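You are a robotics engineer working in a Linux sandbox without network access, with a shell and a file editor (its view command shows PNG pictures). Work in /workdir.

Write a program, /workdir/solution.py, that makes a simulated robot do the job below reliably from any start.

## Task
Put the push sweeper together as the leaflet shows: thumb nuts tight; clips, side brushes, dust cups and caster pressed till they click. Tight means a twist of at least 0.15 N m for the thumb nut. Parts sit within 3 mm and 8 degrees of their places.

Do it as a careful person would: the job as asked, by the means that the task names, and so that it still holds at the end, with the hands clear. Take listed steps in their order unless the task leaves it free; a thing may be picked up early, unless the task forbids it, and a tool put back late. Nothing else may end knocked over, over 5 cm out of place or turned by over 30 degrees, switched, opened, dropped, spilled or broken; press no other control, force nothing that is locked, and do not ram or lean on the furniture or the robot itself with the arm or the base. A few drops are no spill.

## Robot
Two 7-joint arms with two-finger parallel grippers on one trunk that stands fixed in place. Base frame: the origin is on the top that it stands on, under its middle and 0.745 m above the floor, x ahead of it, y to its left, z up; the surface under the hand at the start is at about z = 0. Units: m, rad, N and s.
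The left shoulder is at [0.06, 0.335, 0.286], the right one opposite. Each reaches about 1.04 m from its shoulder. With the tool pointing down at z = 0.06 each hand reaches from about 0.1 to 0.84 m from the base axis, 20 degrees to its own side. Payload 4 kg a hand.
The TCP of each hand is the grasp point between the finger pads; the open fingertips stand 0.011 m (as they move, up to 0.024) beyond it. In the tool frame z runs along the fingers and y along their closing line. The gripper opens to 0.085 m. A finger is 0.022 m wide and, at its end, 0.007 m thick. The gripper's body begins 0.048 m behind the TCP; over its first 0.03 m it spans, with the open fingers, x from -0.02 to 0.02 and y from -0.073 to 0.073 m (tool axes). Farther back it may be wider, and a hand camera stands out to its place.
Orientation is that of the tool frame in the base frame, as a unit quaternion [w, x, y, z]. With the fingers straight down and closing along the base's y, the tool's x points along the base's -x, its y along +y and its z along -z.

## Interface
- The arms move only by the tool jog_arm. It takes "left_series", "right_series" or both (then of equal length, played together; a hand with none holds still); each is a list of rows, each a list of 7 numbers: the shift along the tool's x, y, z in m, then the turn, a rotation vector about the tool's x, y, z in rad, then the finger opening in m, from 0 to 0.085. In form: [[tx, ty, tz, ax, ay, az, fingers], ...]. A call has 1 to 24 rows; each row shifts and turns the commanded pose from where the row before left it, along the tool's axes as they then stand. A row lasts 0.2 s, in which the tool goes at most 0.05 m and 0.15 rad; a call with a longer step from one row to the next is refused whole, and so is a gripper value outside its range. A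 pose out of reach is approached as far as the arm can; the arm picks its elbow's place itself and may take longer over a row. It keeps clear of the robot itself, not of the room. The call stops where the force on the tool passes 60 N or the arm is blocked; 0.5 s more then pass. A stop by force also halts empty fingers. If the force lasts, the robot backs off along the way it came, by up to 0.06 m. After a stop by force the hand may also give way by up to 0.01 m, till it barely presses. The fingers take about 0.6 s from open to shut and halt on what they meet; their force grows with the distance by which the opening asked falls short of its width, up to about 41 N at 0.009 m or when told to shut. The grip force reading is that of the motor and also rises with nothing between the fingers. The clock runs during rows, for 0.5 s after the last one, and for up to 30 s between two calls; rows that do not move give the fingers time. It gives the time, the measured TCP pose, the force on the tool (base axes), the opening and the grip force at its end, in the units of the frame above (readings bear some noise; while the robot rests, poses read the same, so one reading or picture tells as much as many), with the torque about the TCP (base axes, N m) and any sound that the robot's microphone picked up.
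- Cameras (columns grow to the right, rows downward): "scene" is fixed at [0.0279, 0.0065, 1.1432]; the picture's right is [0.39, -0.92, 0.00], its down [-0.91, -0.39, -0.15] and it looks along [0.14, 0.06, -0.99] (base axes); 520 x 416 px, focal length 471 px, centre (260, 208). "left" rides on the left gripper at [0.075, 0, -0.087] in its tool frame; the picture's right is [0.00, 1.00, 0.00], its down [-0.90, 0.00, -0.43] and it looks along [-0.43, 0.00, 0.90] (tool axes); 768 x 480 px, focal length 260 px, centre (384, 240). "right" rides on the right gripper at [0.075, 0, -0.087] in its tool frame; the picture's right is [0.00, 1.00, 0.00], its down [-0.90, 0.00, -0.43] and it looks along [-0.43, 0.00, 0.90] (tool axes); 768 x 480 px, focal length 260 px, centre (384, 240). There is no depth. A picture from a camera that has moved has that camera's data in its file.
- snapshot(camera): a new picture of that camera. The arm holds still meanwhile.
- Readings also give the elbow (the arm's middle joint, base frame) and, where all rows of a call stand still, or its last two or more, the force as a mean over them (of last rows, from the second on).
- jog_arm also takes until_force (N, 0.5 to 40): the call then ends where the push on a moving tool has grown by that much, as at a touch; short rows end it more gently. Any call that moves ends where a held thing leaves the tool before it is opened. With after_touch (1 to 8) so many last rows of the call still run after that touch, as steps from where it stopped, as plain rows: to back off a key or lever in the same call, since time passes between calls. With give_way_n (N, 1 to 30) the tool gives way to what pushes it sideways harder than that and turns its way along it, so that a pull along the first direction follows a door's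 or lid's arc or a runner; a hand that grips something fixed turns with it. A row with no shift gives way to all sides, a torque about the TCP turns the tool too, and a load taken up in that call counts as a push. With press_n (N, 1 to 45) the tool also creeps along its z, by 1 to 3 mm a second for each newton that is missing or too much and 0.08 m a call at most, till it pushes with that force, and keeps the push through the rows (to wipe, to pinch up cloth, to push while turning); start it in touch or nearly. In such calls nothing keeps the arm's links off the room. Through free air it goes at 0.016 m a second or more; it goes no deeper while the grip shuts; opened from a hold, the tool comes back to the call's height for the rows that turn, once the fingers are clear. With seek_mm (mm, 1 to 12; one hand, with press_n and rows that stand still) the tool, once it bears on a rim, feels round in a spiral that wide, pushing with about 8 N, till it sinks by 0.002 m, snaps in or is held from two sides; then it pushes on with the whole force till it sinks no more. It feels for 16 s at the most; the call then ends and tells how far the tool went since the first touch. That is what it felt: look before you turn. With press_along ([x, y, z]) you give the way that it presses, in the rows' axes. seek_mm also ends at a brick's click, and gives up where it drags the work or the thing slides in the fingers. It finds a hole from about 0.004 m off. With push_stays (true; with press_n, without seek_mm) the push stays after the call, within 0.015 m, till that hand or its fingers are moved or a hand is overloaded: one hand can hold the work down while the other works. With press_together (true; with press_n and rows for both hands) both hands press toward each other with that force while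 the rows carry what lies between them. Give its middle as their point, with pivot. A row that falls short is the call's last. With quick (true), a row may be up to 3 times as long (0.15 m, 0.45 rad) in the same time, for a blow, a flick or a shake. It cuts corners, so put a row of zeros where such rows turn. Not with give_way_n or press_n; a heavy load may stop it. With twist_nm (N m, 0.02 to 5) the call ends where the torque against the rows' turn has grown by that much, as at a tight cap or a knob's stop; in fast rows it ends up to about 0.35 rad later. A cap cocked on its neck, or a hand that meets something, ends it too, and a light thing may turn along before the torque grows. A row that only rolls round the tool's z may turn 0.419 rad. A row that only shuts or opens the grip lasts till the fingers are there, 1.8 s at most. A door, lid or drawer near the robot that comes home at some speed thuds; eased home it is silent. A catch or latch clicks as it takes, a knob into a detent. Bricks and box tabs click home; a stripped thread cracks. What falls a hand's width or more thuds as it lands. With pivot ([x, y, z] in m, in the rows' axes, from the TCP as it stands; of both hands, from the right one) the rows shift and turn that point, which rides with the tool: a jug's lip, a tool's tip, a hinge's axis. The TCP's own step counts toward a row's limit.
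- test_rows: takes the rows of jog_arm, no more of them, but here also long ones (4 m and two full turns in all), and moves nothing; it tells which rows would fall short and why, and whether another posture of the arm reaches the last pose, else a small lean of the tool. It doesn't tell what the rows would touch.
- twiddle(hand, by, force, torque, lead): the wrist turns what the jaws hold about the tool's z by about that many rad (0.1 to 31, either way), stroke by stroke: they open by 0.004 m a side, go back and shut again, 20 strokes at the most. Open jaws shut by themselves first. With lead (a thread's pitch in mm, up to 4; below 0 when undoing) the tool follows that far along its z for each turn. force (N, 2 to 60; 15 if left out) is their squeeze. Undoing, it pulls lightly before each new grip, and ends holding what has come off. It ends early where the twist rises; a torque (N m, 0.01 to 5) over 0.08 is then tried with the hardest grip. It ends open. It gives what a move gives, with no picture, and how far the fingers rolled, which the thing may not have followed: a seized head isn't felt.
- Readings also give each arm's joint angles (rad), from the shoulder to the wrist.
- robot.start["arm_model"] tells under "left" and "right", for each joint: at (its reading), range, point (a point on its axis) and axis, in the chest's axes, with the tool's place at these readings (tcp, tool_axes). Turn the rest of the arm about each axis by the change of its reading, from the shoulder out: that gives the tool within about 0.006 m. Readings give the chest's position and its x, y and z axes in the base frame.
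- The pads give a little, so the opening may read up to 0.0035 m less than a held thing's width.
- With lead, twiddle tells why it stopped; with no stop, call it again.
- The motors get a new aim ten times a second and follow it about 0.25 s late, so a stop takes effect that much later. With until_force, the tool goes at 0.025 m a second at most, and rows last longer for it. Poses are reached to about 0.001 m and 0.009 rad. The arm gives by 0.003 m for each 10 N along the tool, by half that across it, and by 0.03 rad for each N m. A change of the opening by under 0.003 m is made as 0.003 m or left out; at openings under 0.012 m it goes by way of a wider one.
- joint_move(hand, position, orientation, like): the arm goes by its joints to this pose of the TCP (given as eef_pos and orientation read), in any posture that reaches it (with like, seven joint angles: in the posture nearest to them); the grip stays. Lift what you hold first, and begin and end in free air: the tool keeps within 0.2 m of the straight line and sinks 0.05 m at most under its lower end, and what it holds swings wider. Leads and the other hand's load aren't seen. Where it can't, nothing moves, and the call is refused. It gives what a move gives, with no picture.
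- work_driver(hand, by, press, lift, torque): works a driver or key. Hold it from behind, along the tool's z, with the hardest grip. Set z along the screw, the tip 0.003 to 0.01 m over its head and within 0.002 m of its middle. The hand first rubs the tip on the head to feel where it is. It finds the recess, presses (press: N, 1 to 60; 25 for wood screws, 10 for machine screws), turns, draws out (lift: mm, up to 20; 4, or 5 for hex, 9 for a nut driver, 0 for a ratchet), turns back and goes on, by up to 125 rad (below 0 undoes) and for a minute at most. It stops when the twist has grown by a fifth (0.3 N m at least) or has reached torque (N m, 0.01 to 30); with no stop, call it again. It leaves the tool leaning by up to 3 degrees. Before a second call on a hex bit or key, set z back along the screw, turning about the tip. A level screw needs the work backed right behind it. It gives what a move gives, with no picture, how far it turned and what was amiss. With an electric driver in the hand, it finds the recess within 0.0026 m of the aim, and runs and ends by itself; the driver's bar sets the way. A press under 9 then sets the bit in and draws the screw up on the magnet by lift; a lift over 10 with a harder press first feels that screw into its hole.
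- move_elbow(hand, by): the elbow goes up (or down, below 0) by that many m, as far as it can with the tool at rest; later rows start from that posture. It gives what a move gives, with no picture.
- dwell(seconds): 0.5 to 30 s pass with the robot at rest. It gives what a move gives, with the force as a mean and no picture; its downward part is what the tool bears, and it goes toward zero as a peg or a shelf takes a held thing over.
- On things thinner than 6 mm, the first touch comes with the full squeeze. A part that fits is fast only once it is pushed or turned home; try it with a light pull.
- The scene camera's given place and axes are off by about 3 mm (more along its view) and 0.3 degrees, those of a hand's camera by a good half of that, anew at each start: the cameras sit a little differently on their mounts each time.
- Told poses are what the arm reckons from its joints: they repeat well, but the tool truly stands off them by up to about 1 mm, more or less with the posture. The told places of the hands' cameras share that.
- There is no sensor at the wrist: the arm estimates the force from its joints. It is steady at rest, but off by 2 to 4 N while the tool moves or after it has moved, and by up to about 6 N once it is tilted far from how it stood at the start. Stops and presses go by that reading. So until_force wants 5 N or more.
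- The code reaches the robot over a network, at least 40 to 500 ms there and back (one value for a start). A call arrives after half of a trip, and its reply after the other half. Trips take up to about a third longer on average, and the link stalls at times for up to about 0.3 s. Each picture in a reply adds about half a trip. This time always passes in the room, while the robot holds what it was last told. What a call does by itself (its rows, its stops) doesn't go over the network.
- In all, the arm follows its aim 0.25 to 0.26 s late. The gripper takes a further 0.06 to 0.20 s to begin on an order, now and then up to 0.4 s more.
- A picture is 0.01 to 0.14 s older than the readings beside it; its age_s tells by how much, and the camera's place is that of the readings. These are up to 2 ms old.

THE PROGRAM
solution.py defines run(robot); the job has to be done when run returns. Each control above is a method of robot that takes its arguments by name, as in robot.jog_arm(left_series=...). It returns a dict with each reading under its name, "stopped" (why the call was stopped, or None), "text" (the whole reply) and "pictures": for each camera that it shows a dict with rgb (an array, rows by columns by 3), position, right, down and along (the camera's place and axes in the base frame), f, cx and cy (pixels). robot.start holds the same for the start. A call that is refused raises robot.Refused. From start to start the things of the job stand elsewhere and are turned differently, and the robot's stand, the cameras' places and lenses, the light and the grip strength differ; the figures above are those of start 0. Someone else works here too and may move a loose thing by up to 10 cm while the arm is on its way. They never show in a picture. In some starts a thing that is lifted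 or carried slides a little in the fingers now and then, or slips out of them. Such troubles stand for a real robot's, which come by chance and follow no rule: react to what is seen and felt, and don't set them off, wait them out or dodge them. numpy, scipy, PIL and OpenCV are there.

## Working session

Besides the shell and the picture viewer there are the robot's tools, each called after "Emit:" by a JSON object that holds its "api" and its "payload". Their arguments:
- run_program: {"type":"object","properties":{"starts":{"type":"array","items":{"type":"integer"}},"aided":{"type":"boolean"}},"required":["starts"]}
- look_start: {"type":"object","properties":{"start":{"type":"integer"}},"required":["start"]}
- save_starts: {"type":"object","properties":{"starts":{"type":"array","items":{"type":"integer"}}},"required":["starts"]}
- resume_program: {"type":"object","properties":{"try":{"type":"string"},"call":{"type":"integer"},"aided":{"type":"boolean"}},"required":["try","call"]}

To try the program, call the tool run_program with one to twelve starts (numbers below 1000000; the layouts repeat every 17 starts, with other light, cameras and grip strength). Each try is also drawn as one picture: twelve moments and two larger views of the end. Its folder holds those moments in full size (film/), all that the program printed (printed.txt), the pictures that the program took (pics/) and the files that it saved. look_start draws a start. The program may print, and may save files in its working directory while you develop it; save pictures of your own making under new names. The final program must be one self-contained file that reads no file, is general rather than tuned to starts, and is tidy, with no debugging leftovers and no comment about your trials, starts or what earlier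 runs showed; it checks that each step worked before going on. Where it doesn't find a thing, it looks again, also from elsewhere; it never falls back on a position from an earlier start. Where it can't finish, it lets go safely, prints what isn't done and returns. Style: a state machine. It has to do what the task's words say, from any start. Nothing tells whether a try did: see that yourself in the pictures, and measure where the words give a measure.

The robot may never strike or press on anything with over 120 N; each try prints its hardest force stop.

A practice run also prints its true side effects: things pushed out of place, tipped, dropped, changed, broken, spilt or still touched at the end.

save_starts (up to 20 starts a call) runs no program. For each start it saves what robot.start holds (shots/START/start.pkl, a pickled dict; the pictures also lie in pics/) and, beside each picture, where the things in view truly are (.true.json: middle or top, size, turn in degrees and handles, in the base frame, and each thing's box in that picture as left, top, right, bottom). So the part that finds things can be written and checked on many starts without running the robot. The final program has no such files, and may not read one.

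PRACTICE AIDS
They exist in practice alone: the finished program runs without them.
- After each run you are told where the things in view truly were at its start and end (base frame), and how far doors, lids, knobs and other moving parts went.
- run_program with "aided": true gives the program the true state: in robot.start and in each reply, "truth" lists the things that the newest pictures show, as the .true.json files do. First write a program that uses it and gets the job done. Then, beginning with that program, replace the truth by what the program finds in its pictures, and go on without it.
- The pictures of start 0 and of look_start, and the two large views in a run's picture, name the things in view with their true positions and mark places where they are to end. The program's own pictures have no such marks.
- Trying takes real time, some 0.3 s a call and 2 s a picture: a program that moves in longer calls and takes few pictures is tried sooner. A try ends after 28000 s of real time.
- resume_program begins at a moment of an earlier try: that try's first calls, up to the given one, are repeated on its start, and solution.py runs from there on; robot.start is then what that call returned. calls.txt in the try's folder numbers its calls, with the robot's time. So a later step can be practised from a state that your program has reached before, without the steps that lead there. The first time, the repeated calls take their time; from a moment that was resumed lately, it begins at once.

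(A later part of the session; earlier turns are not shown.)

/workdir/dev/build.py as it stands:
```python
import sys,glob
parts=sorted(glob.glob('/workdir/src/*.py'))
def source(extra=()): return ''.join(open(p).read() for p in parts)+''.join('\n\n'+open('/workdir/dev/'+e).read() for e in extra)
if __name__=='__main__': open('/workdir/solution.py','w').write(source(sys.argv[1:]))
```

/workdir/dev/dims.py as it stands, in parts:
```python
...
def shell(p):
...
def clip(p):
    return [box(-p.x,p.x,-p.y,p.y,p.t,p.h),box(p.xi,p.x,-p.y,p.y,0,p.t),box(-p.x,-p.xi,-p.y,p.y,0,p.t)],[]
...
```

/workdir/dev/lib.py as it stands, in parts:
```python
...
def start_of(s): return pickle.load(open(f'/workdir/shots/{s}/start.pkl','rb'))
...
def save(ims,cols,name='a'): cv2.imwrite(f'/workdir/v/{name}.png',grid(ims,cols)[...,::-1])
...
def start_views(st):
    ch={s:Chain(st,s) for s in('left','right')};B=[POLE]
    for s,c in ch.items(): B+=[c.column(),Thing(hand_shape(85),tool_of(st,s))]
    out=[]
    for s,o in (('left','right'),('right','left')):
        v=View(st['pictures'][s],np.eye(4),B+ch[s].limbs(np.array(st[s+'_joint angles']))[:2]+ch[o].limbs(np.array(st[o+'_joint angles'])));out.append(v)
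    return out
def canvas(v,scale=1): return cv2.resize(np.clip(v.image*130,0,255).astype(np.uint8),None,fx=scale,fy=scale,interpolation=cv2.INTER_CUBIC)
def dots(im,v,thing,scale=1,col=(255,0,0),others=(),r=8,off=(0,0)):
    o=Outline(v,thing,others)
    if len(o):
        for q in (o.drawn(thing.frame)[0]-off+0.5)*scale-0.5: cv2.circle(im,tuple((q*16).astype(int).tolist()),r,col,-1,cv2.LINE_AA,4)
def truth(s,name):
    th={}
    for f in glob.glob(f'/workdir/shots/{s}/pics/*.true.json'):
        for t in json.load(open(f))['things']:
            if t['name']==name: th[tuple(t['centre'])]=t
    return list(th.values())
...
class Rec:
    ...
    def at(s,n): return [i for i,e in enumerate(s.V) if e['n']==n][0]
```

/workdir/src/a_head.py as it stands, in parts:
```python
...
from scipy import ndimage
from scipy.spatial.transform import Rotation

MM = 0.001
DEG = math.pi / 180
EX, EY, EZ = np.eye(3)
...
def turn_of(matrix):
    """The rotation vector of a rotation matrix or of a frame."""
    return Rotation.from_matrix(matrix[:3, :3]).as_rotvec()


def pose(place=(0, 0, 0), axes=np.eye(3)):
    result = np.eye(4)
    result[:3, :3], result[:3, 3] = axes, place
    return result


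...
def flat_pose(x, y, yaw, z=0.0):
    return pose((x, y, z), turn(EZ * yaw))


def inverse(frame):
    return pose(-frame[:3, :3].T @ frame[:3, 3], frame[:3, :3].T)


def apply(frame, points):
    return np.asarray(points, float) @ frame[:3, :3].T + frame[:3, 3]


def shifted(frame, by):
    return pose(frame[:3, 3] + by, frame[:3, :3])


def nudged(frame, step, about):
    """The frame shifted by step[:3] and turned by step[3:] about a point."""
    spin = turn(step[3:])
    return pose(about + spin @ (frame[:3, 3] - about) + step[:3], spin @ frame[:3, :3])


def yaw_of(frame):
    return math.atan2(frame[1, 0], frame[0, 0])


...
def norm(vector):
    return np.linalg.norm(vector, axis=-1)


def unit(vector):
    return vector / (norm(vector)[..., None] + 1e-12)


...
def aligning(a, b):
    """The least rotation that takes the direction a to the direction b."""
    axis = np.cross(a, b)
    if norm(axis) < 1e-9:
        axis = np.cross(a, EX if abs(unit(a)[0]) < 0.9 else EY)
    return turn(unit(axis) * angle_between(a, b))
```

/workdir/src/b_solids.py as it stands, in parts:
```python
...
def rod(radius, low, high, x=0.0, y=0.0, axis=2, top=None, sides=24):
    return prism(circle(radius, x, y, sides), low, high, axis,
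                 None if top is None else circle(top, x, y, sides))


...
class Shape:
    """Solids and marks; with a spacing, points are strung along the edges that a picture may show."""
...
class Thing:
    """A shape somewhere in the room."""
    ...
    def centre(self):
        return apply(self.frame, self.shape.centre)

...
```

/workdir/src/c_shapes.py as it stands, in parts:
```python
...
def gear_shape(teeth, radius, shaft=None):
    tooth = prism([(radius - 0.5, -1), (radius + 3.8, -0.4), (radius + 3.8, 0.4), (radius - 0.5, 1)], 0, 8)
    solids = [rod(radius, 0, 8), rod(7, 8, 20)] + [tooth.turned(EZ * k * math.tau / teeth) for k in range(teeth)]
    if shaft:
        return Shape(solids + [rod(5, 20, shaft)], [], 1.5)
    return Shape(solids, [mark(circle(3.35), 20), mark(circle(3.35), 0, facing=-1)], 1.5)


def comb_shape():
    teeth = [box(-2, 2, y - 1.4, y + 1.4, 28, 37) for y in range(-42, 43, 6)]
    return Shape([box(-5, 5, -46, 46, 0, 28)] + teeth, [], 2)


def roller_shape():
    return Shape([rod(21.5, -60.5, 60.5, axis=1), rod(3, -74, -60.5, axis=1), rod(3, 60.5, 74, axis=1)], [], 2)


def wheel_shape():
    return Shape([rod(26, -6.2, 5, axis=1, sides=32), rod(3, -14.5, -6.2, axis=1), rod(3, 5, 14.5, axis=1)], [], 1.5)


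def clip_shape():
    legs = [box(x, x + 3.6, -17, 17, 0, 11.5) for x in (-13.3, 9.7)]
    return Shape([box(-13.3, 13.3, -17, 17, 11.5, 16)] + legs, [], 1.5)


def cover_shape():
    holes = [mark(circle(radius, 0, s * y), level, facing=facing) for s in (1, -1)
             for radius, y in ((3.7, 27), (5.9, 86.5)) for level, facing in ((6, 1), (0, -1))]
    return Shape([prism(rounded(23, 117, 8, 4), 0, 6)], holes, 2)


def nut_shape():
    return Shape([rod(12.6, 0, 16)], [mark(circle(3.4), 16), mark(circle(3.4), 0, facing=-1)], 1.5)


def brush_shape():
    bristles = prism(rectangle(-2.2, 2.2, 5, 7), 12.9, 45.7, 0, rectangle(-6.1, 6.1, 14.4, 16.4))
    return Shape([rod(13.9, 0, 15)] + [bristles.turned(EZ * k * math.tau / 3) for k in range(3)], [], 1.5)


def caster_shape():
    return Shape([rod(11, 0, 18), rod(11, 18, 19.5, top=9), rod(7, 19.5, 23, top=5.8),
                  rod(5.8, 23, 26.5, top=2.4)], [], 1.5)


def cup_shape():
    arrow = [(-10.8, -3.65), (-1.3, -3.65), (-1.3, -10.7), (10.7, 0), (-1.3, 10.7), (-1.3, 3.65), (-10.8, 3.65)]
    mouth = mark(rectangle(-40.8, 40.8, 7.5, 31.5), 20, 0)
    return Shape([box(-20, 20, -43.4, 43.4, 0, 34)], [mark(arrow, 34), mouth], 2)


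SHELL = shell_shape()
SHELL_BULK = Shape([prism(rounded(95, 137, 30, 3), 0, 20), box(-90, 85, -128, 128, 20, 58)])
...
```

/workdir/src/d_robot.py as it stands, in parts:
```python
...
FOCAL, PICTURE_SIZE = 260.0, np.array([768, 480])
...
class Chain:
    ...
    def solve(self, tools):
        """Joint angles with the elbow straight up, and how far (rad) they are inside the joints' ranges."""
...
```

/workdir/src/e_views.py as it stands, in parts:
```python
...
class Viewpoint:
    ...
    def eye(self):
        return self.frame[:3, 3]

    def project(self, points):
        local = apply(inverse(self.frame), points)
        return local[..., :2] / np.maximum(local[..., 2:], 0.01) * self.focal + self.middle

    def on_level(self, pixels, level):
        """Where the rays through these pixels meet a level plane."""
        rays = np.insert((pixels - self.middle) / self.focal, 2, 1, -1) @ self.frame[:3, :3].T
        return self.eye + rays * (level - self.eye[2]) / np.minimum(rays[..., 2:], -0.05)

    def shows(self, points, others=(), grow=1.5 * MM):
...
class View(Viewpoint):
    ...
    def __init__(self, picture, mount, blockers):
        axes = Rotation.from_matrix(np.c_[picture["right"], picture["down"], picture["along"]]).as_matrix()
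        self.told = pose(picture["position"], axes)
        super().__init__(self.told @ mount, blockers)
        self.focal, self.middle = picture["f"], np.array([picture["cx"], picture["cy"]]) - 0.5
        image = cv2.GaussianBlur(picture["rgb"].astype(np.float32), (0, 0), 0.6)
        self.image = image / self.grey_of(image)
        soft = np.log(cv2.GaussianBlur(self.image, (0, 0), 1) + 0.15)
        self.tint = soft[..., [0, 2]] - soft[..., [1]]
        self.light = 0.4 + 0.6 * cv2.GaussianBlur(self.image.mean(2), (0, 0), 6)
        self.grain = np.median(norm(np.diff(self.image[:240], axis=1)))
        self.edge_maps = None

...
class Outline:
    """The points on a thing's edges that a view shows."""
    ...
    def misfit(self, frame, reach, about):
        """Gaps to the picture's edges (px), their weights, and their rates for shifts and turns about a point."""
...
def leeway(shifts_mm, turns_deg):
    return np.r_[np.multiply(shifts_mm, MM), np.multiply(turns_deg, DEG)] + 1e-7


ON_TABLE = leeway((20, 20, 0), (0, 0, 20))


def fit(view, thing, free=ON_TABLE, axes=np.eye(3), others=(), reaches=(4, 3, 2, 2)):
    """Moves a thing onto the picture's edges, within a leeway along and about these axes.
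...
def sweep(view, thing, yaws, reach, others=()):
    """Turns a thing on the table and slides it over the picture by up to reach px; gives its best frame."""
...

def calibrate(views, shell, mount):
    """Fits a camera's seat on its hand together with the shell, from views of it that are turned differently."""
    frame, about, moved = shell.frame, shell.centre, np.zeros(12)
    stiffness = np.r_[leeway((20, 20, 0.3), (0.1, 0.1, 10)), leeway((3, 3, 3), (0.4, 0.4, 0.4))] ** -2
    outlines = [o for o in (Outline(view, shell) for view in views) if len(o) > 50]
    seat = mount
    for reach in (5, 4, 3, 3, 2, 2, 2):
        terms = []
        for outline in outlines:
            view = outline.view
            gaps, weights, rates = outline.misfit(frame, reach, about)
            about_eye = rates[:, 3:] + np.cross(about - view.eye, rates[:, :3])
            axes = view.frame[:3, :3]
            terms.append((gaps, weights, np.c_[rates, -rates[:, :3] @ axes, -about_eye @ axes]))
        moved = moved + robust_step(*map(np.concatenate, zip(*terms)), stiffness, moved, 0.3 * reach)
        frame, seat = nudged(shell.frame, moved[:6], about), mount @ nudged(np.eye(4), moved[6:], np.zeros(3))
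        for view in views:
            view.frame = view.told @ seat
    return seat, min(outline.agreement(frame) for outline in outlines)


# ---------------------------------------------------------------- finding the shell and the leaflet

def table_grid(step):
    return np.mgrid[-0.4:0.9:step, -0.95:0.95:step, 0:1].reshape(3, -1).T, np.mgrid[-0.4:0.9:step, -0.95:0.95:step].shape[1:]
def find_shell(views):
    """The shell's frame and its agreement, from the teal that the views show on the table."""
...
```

View /workdir/v/a.png

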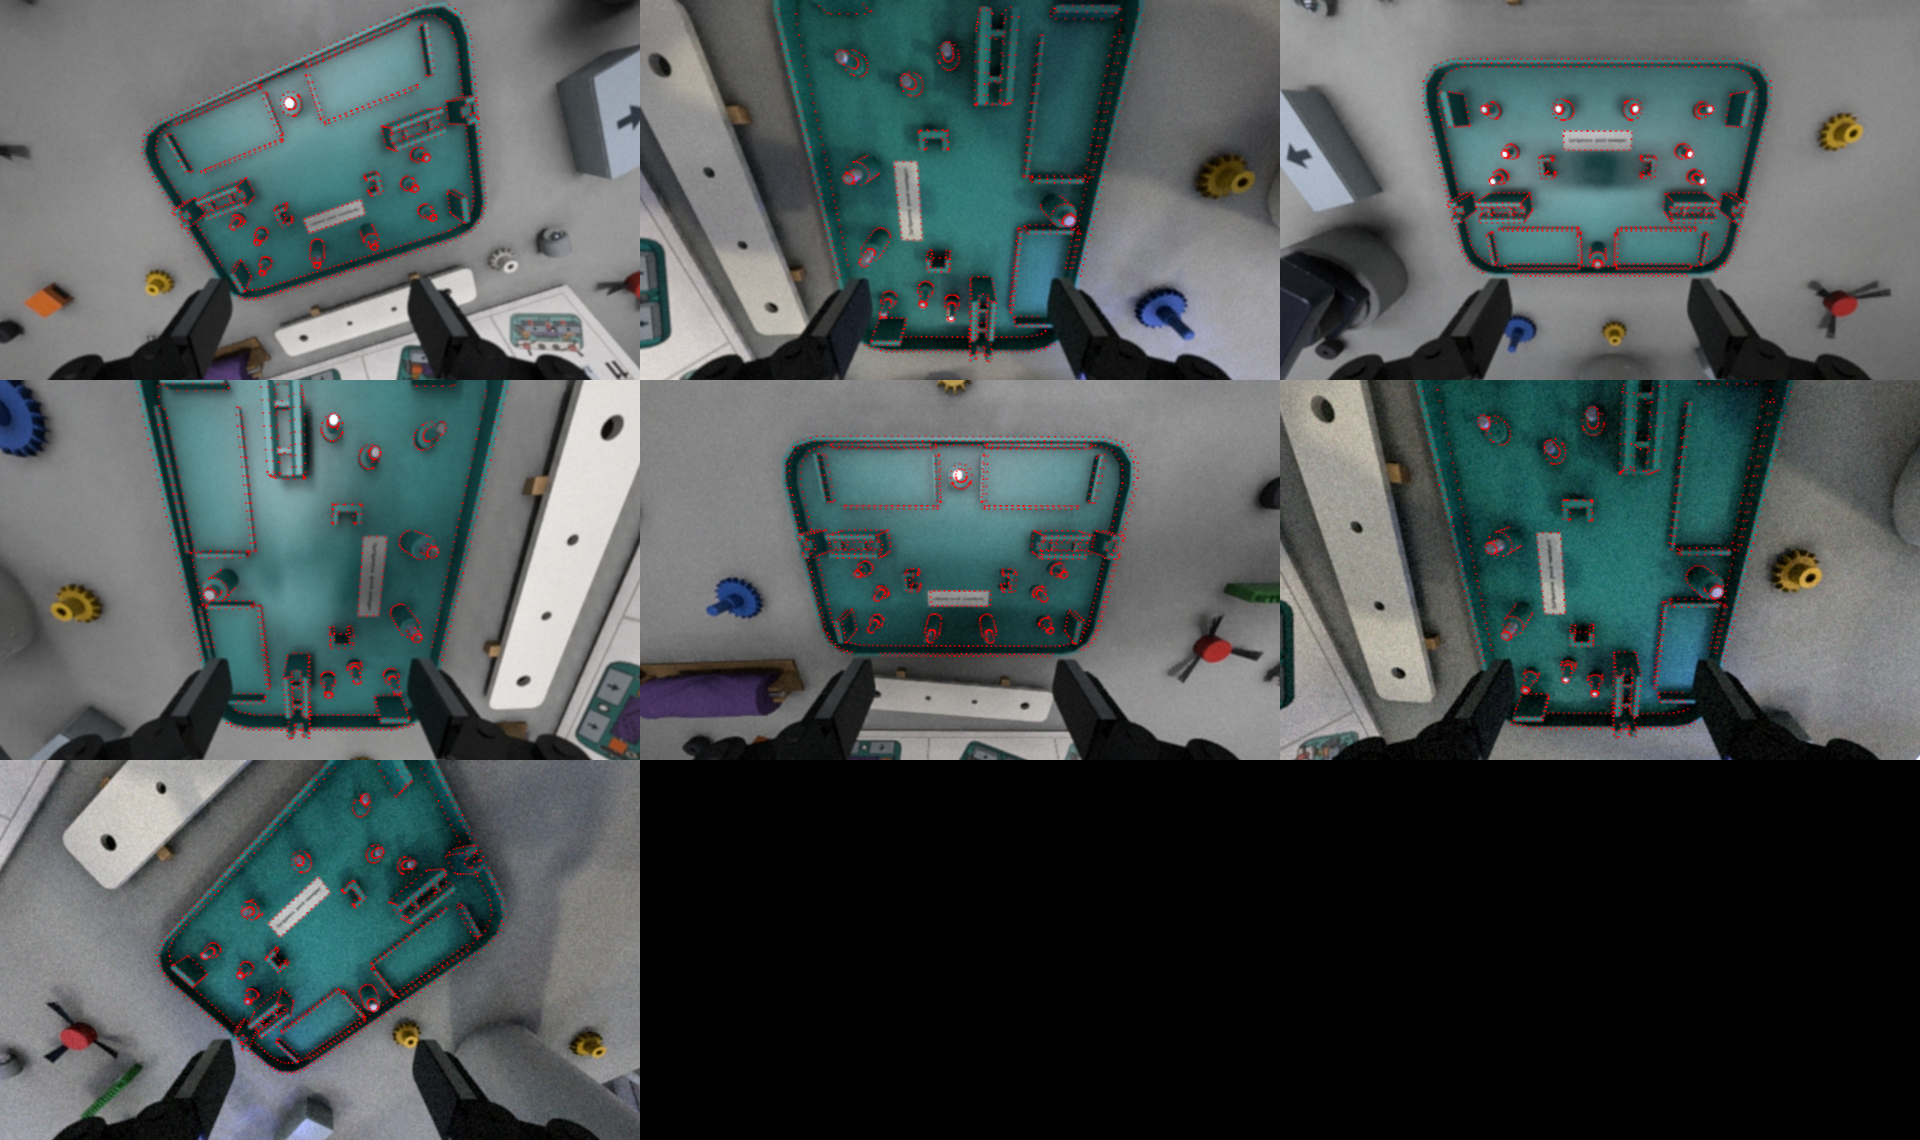

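```bash
cd /workdir; python - <<'EOF'
s=open('src/e_views.py').read()
a=s.index('def calibrate(');b=s.index('# ---------------------------------------------------------------- finding the shell')
s=s[:a]+'''def calibrate(views, shell, mount):
    """Finds a camera's seat on its hand, from views of the shell that are turned differently."""
    about = shell.centre
    matrix = np.diag(np.r_[leeway((20, 20, 0.3), (0.1, 0.1, 10)), leeway((3, 3, 3), (0.4, 0.4, 0.4))] ** -2)
    vector, agreements = np.zeros(12), []
    for view in views:
        guess = sweep(view, shell, np.arange(-2, 2.1) * DEG, 9)
        frame, agreement = max((fit(view, shell.at(shifted(guess, (view.eye - about) * share)), UNCALIBRATED)
                                for share in (-0.015, 0, 0.015)), key=lambda result: result[1])
        gaps, weights, rates = Outline(view, shell.at(frame)).misfit(frame, 2, about)
        weights = weights / (1 + (gaps / 0.6) ** 2) ** 2 * (agreement > 0.35)
        gaps = gaps + rates @ np.r_[shell.at(frame).centre - about, turn_of(frame @ inverse(shell.frame))]
        about_eye, axes = rates[:, 3:] + np.cross(about - view.eye, rates[:, :3]), view.frame[:3, :3]
        rates = np.c_[rates, -rates[:, :3] @ axes, -about_eye @ axes]
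        matrix, vector = matrix + rates.T @ (rates * weights[:, None]), vector + rates.T @ (weights * gaps)
    step = np.linalg.solve(matrix, vector)
    frame, mount = nudged(shell.frame, step[:6], about), mount @ nudged(np.eye(4), step[6:], np.zeros(3))
    for view in views:
        view.frame = view.told @ mount
        agreements.append(Outline(view, shell.at(frame)).agreement(frame))
    return mount, flat_pose(*frame[:2, 3], yaw_of(frame)), min(agreements)


'''+s[b:]
s=s.replace("ON_TABLE = leeway((20, 20, 0), (0, 0, 20))\n","ON_TABLE = leeway((20, 20, 0), (0, 0, 20))\nUNCALIBRATED = leeway((20, 20, 4), (0.6, 0.6, 20))\n")
open('src/e_views.py','w').write(s)
EOF
cd dev; cat > t2.py <<'EOF'
from lib import *
for d,idx in (('010_start6',range(5,9)),('010_start6',range(12,16)),('010_start2',range(5,9)),('010_start2',range(12,16)),('010_start15',range(5,9)),('010_start15',range(12,15))):
    r=Rec(d);vs=[r.view(i) for i in idx];f,a=find_shell(vs)
    m,f,ag=calibrate(vs,Thing(SHELL,f),np.eye(4));print(d,m[:3,3]*1000,turn_of(m)*1000,ag,f[:3,3])
    for v in vs:
        f2,a=fit(v,Thing(SHELL,f),leeway((9,9,3),(1,1,5)));print('   ',((f2[:3,3]-f[:3,3])*1000).round(2),(turn_of(f2@inverse(f))*1000).round(1),round(a,2),round(v.grain,3))
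EOF
python t2.py
cat > t3.py <<'EOF'
from lib import *
SH={'small gear':gear_shape(12,9.8),'middle gear':gear_shape(14,11.8),'large gear':gear_shape(20,17.7,38),'lint comb':comb_shape(),'brush roller':roller_shape(),'sweeper wheel':wheel_shape(),'axle clip':clip_shape(),'gear cover':cover_shape(),'thumb nut':nut_shape(),'side brush':Shape([rod(13.9,0,15)],[],1.5),'dust cup':cup_shape()}
D={k:[] for k in SH}
for s in list(range(18))+[23,34,40,500000,999999]:
    for v in start_views(start_of(s)):
        bg=cv2.resize(cv2.medianBlur(np.clip(cv2.resize(v.image,None,fx=.25,fy=.25,interpolation=cv2.INTER_AREA)*110,0,255).astype(np.uint8),25),(768,480)).astype(np.float32)/110
        for k,sh in SH.items():
            for t in truth(s,k):
                f=flat_pose(*t['centre'][:2],(t['yaw']+90)*DEG,t['centre'][2]-sh.centre[2]);th=Thing(sh,f)
                if Outline(v,th).share<0.9 or norm(th.centre-v.eye)>0.5: continue
                f=sweep(v,th,[0],7);th=th.at(f);m=np.zeros((480,768),np.uint8)
                for so in sh.solids: cv2.fillConvexPoly(m,cv2.convexHull(v.project(apply(f,so.corners)).round().astype(np.int32)),1)
                m=cv2.erode(m,np.ones((3,3)))>0
                b=np.log(v.image.mean(2)[m]/bg.mean(2)[m]+0.02)
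                D[k].append([*np.median(v.tint[m],0),*np.percentile(b,[15,50,85]),fit(v,th)[1]])
for k,d in D.items(): print(k,len(d),' | '.join(' '.join(f'{x:.2f}' for x in c) for c in np.percentile(d,[0,15,50,85,100],axis=0).T))
EOF
python t3.py
```

```text
010_start6 [-0.592  0.438 -3.504] [2.264 1.59  2.675] 0.4921517381468318 [ 0.249 -0.13   0.   ]
    [ 0.12 -0.03 -0.04] [1.2 0.5 1.2] 0.72 0.014
    [ 0.37  0.34 -0.32] [-2.8  1.6  1.7] 0.61 0.022
    [-0.19  0.06 -0.22] [-2.5 -3.6  1.5] 0.73 0.014
    [-0.07  0.15 -0.14] [-0.5 -1.8  1.2] 0.72 0.016
010_start6 [ 1.078 -0.065  1.076] [ 3.051  2.907 -1.035] 0.8190579995105772 [ 0.249 -0.131  0.   ]
    [-0.03 -0.04  0.14] [-1.8  0.3 -0. ] 0.9 0.013
    [ 0.03  0.05 -0.12] [-1.3 -0.3  0.1] 0.83 0.021
    [-0.09 -0.13 -0.07] [-1.  -0.2 -0.2] 0.83 0.018
    [-0.    0.09  0.16] [-0.7  0.9 -0. ] 0.9 0.015
010_start2 [-0.269  0.712  0.17 ] [ 0.508  1.672 -0.325] 0.8500023080239615 [0.303 0.147 0.   ]
    [-0.05  0.08 -0.12] [1.4 2.1 0.1] 0.88 0.008
    [ 0.09 -0.17  0.21] [ 0.1  0.7 -0.2] 0.88 0.009
    [-0.16  0.05  0.11] [ 1.8 -1.1 -0.4] 0.87 0.009
    [ 0.05 -0.02 -0.12] [1.8 1.3 0. ] 0.88 0.011
010_start2 [1.032 0.042 1.369] [1.26  1.216 0.879] 0.81529269885915 [0.304 0.146 0.   ]
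    [ 0.04 -0.03  0.07] [1.9 1.4 0.3] 0.9 0.007
    [ 0.01 -0.1  -0.18] [ 0.   0.9 -0.3] 0.83 0.014
    [-0.1   0.03 -0.19] [ 1.1 -1.2 -0.1] 0.84 0.014
    [0.04 0.12 0.21] [2.3 0.1 0.1] 0.9 0.01
010_start15 [ 1.029 -0.511 -0.002] [-2.447  3.112  3.002] 0.7967399184422157 [ 0.29  -0.251  0.   ]
    [-0.1  0.   0. ] [ 1.4 -0.6  0. ] 0.81 0.011
    [ 0.04 -0.08  0.06] [ 2.6  1.3 -0. ] 0.81 0.014
    [-0.07  0.1   0.12] [0.4 0.3 0.1] 0.8 0.013
    [ 0.06  0.03 -0.2 ] [ 1.6 -1.  -0.2] 0.82 0.013
010_start15 [-1.892 -0.549 -1.91 ] [-1.786 -1.311 -0.195] 0.5901551601187958 [ 0.289 -0.254  0.   ]
    [ 0.01 -0.    0.41] [-0.2  0.8 -0.2] 0.75 0.019
    [-0.02 -0.01 -0.16] [-0.4  2.2 -0. ] 0.61 0.041
    [-0.    0.05 -0.28] [-2.1  0.2  0.4] 0.6 0.036
small gear 26 0.00 0.01 0.01 0.02 0.02 | -0.03 -0.02 -0.02 -0.01 0.00 | -0.94 -0.56 -0.30 -0.03 0.11 | -0.41 -0.13 0.06 0.18 0.28 | 0.10 0.29 0.34 0.45 0.59 | 0.52 0.58 0.77 0.83 0.86
middle gear 20 0.16 0.16 0.19 0.20 0.20 | -0.87 -0.77 -0.71 -0.54 -0.45 | -1.11 -0.96 -0.63 -0.41 -0.26 | -0.48 -0.43 -0.33 -0.06 -0.03 | -0.16 -0.11 -0.05 0.08 0.12 | 0.54 0.66 0.74 0.79 0.83
large gear 17 -0.41 -0.32 -0.24 -0.14 -0.12 | 0.31 0.35 0.43 0.48 0.54 | -1.13 -1.06 -0.91 -0.64 -0.38 | -0.76 -0.56 -0.42 -0.23 -0.15 | -0.64 -0.44 -0.31 -0.16 -0.10 | 0.48 0.73 0.80 0.84 0.85
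lint comb 6 -0.36 -0.36 -0.35 -0.32 -0.26 | -0.38 -0.37 -0.34 -0.32 -0.26 | -1.23 -1.18 -0.84 -0.68 -0.54 | -1.07 -0.98 -0.59 -0.46 -0.44 | -0.74 -0.70 -0.42 -0.33 -0.31 | 0.56 0.59 0.69 0.73 0.74
brush roller 31 0.21 0.21 0.23 0.23 0.24 | 0.44 0.45 0.47 0.49 0.50 | -0.72 -0.63 -0.52 -0.45 -0.34 | -0.53 -0.35 -0.30 -0.24 -0.07 | -0.42 -0.27 -0.22 -0.13 0.02 | 0.63 0.67 0.75 0.81 0.86
sweeper wheel 43 -0.01 0.00 0.01 0.02 0.03 | -0.03 0.01 0.03 0.04 0.05 | -1.73 -1.45 -1.35 -1.22 -1.12 | -1.32 -1.10 -0.99 -0.85 -0.76 | -0.85 -0.77 -0.65 -0.56 -0.40 | 0.53 0.67 0.73 0.77 0.83
axle clip 16 0.36 0.43 0.52 0.56 0.57 | -0.65 -0.56 -0.48 -0.30 -0.21 | -1.04 -0.86 -0.54 -0.12 0.06 | -0.22 -0.21 -0.17 0.01 0.08 | -0.20 -0.18 -0.13 0.02 0.09 | 0.75 0.79 0.89 0.93 0.98
gear cover 32 -0.03 0.01 0.01 0.02 0.03 | -0.02 -0.01 -0.01 -0.00 0.05 | 0.26 0.34 0.38 0.40 0.52 | 0.35 0.40 0.45 0.51 0.57 | 0.41 0.44 0.51 0.56 0.60 | 0.66 0.81 0.87 0.93 0.98
thumb nut 6 -0.01 -0.00 0.00 0.01 0.02 | 0.02 0.03 0.03 0.03 0.04 | -1.76 -1.75 -1.47 -0.94 -0.94 | -1.12 -0.99 -0.81 -0.66 -0.63 | -1.05 -0.93 -0.76 -0.62 -0.59 | 0.71 0.73 0.74 0.78 0.79
side brush 11 0.65 0.72 0.83 0.84 0.96 | -0.03 -0.02 -0.02 -0.01 -0.00 | -1.19 -0.69 -0.53 -0.46 -0.39 | -0.49 -0.39 -0.35 -0.28 -0.24 | -0.45 -0.35 -0.33 -0.24 -0.21 | 0.81 0.85 0.88 0.93 0.95
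dust cup 8 -0.05 -0.05 -0.05 -0.03 -0.03 | 0.06 0.06 0.06 0.07 0.07 | -1.36 -0.84 -0.66 -0.40 0.10 | 0.12 0.12 0.14 0.22 0.29 | 0.14 0.14 0.16 0.27 0.34 | 0.79 0.81 0.86 0.88 0.92
```

```bash
cd /workdir; sed -i 's/leeway((20, 20, 0.3), (0.1, 0.1, 10))/leeway((20, 20, 0.3), (0.15, 0.15, 10))/' src/e_views.py
cat > src/f_kinds.py <<'EOF'


# ---------------------------------------------------------------- the kinds of part

@dataclass(eq=False)
class Kind:
    """How a part looks, where it belongs and how it is put there."""
    name: str
    shape: Shape
    places: list                # its frames in the finished shell
    tint: tuple                 # log of red and of blue over green
    shade: tuple                # the range of the log of its brightness over the table's
    period: float               # the turn about its z after which it looks the same
    downs: tuple                # the directions in its frame on which it can rest, the usual one first
    perch: float = None         # the height of its frame on the stand that it comes on
    rests: list = field(init=False)

    def __post_init__(self):
        facets = ConvexHull(self.shape.corners).equations
        self.rests = [pose((0, 0, self.perch))] if self.perch else []
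        for down in self.downs:
            *normal, offset = facets[np.argmax(facets[:, :3] @ unit(np.array(down, float)))]
            self.rests.append(pose((0, 0, -offset), aligning(np.array(normal), -EZ)))

    @property
    def is_grey(self):
        return norm(np.array(self.tint)) < 0.2


@dataclass(eq=False)
class Part(Thing):
    kind: Kind
    fitted: bool = False
    seen_from: float = math.inf
    score: float = 0.0


def both_sides(x, y, z, other_yaw=0.0):
    return [flat_pose(x * MM, y * MM, other_yaw, z * MM), flat_pose(x * MM, -y * MM, 0, z * MM)]


def in_the_middle(x, z):
    return [flat_pose(x * MM, 0, 0, z * MM)]


UPRIGHT, OVERTURNED = (0, 0, -1), (0, 0, 1)
GEAR_DOWNS = (UPRIGHT, (1, 0, 0.55), OVERTURNED)
SMALL_GEAR = Kind("small gear", gear_shape(12, 9.8), both_sides(6, 90, 11), (0.01, -0.02), (-0.45, 0.45), 30 * DEG,
                  GEAR_DOWNS)
MIDDLE_GEAR = Kind("middle gear", gear_shape(14, 11.8), both_sides(28.4, 76, 11), (0.19, -0.7), (-1, 0.3),
                   math.tau / 14, GEAR_DOWNS)
LARGE_GEAR = Kind("large gear", gear_shape(20, 17.7, 38), both_sides(61.1, 86.5, 11), (-0.24, 0.43), (-1.2, 0.2),
                  18 * DEG, GEAR_DOWNS[:2])
COMB = Kind("comb", comb_shape(), in_the_middle(15.75, 4.2), (-0.35, -0.34), (-1.4, 0), 180 * DEG, (UPRIGHT, (1, 0, 0)))
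ROLLER = Kind("roller", roller_shape(), in_the_middle(-19, 31.1), (0.23, 0.47), (-1, 0.2), 180 * DEG, (UPRIGHT,), 0.033)
WHEEL = Kind("wheel", wheel_shape(), both_sides(-19, 112, 31.1, math.pi), (0.01, 0.03), (-1.8, -0.45), 360 * DEG,
             (UPRIGHT, (0, 1, -0.4), (0, -1, -0.4)), 0.033)
CLIP = Kind("clip", clip_shape(), both_sides(-19, 85.5, 25.7), (0.52, -0.48), (-0.9, 0.4), 180 * DEG,
            (UPRIGHT, OVERTURNED, (1, 0, 0), (0, 1, 0)))
COVER = Kind("cover", cover_shape(), in_the_middle(61.1, 31.5), (0.01, -0.01), (0.15, 0.9), 180 * DEG, (UPRIGHT,), 0.01)
NUT = Kind("thumb nut", nut_shape(), both_sides(61.1, 27, 37.5), (0, 0.03), (-1.8, -0.3), 0, (UPRIGHT, (1, 0, 0)))
BRUSH = Kind("side brush", brush_shape(), both_sides(61.1, 86.5, 39), (0.83, -0.02), (-1.3, 0.2), 120 * DEG,
             (UPRIGHT, OVERTURNED))
CASTER = Kind("caster", caster_shape(), in_the_middle(-69, 30), (0, 0.01), (-0.7, 0.15), 0, ((1, 0, 0), UPRIGHT))
CUP = Kind("dust cup", cup_shape(), both_sides(-68.9, 64.45, 4.2), (-0.05, 0.06), (-0.7, 0.5), 360 * DEG,
           (UPRIGHT, (1, 0, 0), (-1, 0, 0), OVERTURNED))
KINDS = (SMALL_GEAR, MIDDLE_GEAR, LARGE_GEAR, COMB, ROLLER, WHEEL, CLIP, COVER, NUT, BRUSH, CASTER, CUP)
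EOF
sed -i 's/^from scipy.spatial.transform import Rotation/from scipy.spatial import ConvexHull\nfrom scipy.spatial.transform import Rotation/' src/a_head.py
cat > src/g_finder.py <<'EOF'


# ---------------------------------------------------------------- finding the parts

def disc(radius):
    return cv2.getStructuringElement(cv2.MORPH_ELLIPSE, (2 * radius + 1,) * 2)


class Finder:
    """Picks the loose parts out of one view: blobs of their colour give guesses, their edges decide."""

    def __init__(self, view, others):
        self.view, self.others = view, others
        pixels = np.mgrid[2:PICTURE_SIZE[1]:4, 2:PICTURE_SIZE[0]:4].reshape(2, -1)[::-1].T
        ground = view.on_level(pixels, 0.005)
        clear = (view.shows(ground, others, 3 * MM) & (norm(ground - view.eye) < 0.7)).reshape(PICTURE_SIZE[::-1] // 4)
        self.clear = cv2.resize(np.uint8(clear), tuple(PICTURE_SIZE), interpolation=cv2.INTER_NEAREST) > 0
        bright = cv2.GaussianBlur(view.image.mean(2), (0, 0), 0.7)
        coarse = np.uint8(np.clip(bright[2::4, 2::4] * 110, 1, 255))
        coarse[~clear] = (np.indices(clear.shape).sum(0) % 2 * 255)[~clear]
        table = cv2.medianBlur(coarse, 2 * int(0.02 * view.focal / view.eye[2]) + 1)
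        self.shade = np.log((bright + 0.02) * 110 / np.maximum(cv2.resize(table, tuple(PICTURE_SIZE)), 10))
        detail = cv2.GaussianBlur(self.shade, (0, 0), 0.8) - cv2.GaussianBlur(self.shade, (0, 0), 2.5)
        self.busy = np.abs(detail) > 0.035 + 0.5 * view.grain
        self.colourful = norm(view.tint) > 0.19
        self.paints = {kind: self.paint_of(kind) for kind in KINDS}

    def paint_of(self, kind):
        """The pixels that may belong to such a part."""
        tint = self.view.tint
        if not kind.is_grey:
            return self.colourful & (unit(tint) @ unit(np.array(kind.tint)) > math.cos(17 * DEG))
        if kind is CUP:
            soft = cv2.GaussianBlur(tint, (0, 0), 1.5)
            return ~self.colourful & (soft[..., 1] - soft[..., 0] > 0.06)
        if kind in (SMALL_GEAR, CASTER):
            return ~self.colourful & (cv2.morphologyEx(np.uint8(self.busy), cv2.MORPH_CLOSE, disc(3)) > 0)
        return ~self.colourful & (self.shade > kind.shade[0]) & (self.shade < kind.shade[1])

    def area_of(self, thing, solids=None):
        area = np.zeros(PICTURE_SIZE[::-1], np.uint8)
        for solid in solids or thing.shape.solids:
            corners = self.view.project(apply(thing.frame, solid.corners))
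            cv2.fillConvexPoly(area, cv2.convexHull(np.int32(np.round(corners))), 1)
        return area

    def guesses(self, kind, free):
        """Such a part, set down on each blob that has about its size."""
        paint = cv2.morphologyEx(np.uint8(self.paints[kind] & free), cv2.MORPH_OPEN, disc(1))
        _, _, stats, middles = cv2.connectedComponentsWithStats(paint)
        size = np.sort(np.ptp(kind.shape.solids[0].corners if kind is BRUSH else kind.shape.corners, axis=0))
        found = []
        for area, middle in zip(stats[1:, cv2.CC_STAT_AREA], middles[1:]):
            place = self.view.on_level(middle, apply(kind.rests[0], kind.shape.centre)[2])
            scale = self.view.focal / ((place - self.view.eye) @ self.view.frame[:3, 2])
            if 0.3 * size[0] * size[2] < area / scale ** 2 < 3.5 * size[1] * size[2]:
                found.append((area / scale ** 2, middle, int(np.clip(0.3 * size[2] * scale, 6, 30))))
        return [guess[1:] for guess in sorted(found, key=lambda guess: -guess[0])[:10]]

    def judged(self, part):
        """The part, fitted to the picture and given a score from 0 to 1."""
        view, kind = self.view, part.kind
        loose = ON_TABLE if view.is_calibrated else UNCALIBRATED
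        frame, agreement = fit(view, part, loose, others=self.others, reaches=(3, 2, 2))
        frame = nudged(frame, np.r_[0, 0, part.centre[2] - part.at(frame).centre[2], 0, 0, 0], frame[:3, 3])
        frame[:3, :3] = aligning(frame[:3, :3] @ part.frame[2, :3], EZ) @ frame[:3, :3]
        part = replace(part, frame=frame, seen_from=float(norm(part.centre - view.eye)), score=0.0)
        whole = self.area_of(part)
        body = self.area_of(part, kind.shape.solids[:1]) if kind is BRUSH else whole
        inside = (cv2.erode(body, disc(1)) > 0) & self.clear
        ring = (cv2.dilate(whole, disc(6)) > cv2.dilate(whole, disc(3))) & self.clear
        if inside.sum() < 20 or ring.sum() < 20 or Outline(view, part, self.others, 200).share < 0.7:
            return part
        shade, tint = np.median(self.shade[inside]), np.median(view.tint[inside], 0)
        paint = self.paints[kind]
        part.score = agreement * (1 - max(0, paint[ring].mean() - 0.25))
        part.score *= np.clip(1 + 4 * min(shade - kind.shade[0], kind.shade[1] - shade), 0, 1)
        if kind.is_grey:
            part.score *= np.clip(2 - norm(tint - kind.tint) / 0.07, 0, 1)
        else:
            part.score *= min(1, paint[inside].mean() / 0.75)
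        part.notes = (agreement, paint[inside].mean(), paint[ring].mean(), shade, np.percentile(self.shade[inside], 85), *tint)
        return part

    def best_at(self, kind, middle, reach):
        """The way in which such a part lies at this pixel, if it does."""
        best = None
        for order, rest in enumerate(kind.rests):
            part = Part(kind.shape, rest, kind)
            part.frame = shifted(rest, self.view.on_level(middle, part.centre[2]) - part.centre)
            period = kind.period if rest[2, 2] > 0.99 else math.tau
            yaws = np.arange(0, period + 1e-3, np.clip(2.5 * MM / kind.shape.radius, 2 * DEG, period / 4 + 1e-2))
            part = self.judged(part.at(sweep(self.view, part, yaws, reach, self.others)))
            part.score *= 0.93 if order else 1
            if best is None or part.score > best.score:
                best = part
            if not 0.2 < best.score < 0.7:
                break
        return best

    def parts(self, known=()):
        """All the parts that the view shows; those that are known are tried first where they lay."""
        free, found = self.clear.copy(), []

        def accept(candidates, least):
            for part in sorted(candidates, key=lambda p: -p.score):
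                area = self.area_of(part)
                if part.score > least and free[(area > 0) & self.clear].mean() > 0.5:
                    found.append(part)
                    free[cv2.dilate(area, disc(2)) > 0] = False

        accept([self.judged(part) for part in known if self.view.shows(part.centre[None], self.others)[0]], 0.72)
        for kinds in ([k for k in KINDS if not k.is_grey], (COVER, CUP), (WHEEL,), (NUT, SMALL_GEAR, CASTER)):
            accept([self.best_at(kind, *guess) for kind in kinds for guess in self.guesses(kind, free)], 0.3)
        self.bare = free & ~self.busy & ~self.colourful
        return found
EOF
sed -i 's/        self.edge_maps = None$/        self.is_calibrated = not np.allclose(mount, np.eye(4))\n        self.edge_maps = None/' src/e_views.py
cd dev; cat >> lib.py <<'EOF'
TN={'comb':'lint comb','roller':'brush roller','wheel':'sweeper wheel','clip':'axle clip','cover':'gear cover','caster':'ball caster'}
def label(im,v,p,scale=1,off=(0,0),col=(255,255,0)):
    q=(v.project(p.centre)-off)*scale;cv2.putText(im,f'{p.kind.name[:7]} {p.score:.2f}',(int(q[0])-25,int(q[1])-14),0,0.38,col,1,cv2.LINE_AA)
EOF
cat > t4.py <<'EOF'
from lib import *
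ims=[]
r=Rec(sys.argv[1]);mounts={}
for side in ('left','right'):
    idx=[i for i,e in enumerate(r.V) if e['side']==side][4:];vs=[r.view(i) for i in idx];f,a=find_shell(vs);mounts[side],f,ag=calibrate(vs,Thing(SHELL,f),np.eye(4))
for i in map(int,sys.argv[2:]):
    v=r.view(i,mounts[r.V[i]['side']]);t=time.time();F=Finder(v,[Thing(SHELL_BULK,f)]);ps=F.parts();print(i,round(time.time()-t,1))
    im=canvas(v);im[~F.clear]//=2
    for p in ps: dots(im,v,p,r=3);label(im,v,p)
    ims.append(im[:400])
save(ims,2)
EOF
python t4.py 010_start6 2 3 4 9 10 11
```

```text
2 7.8
3 7.4
4 6.0
9 2.3
10 5.6
11 3.2
```

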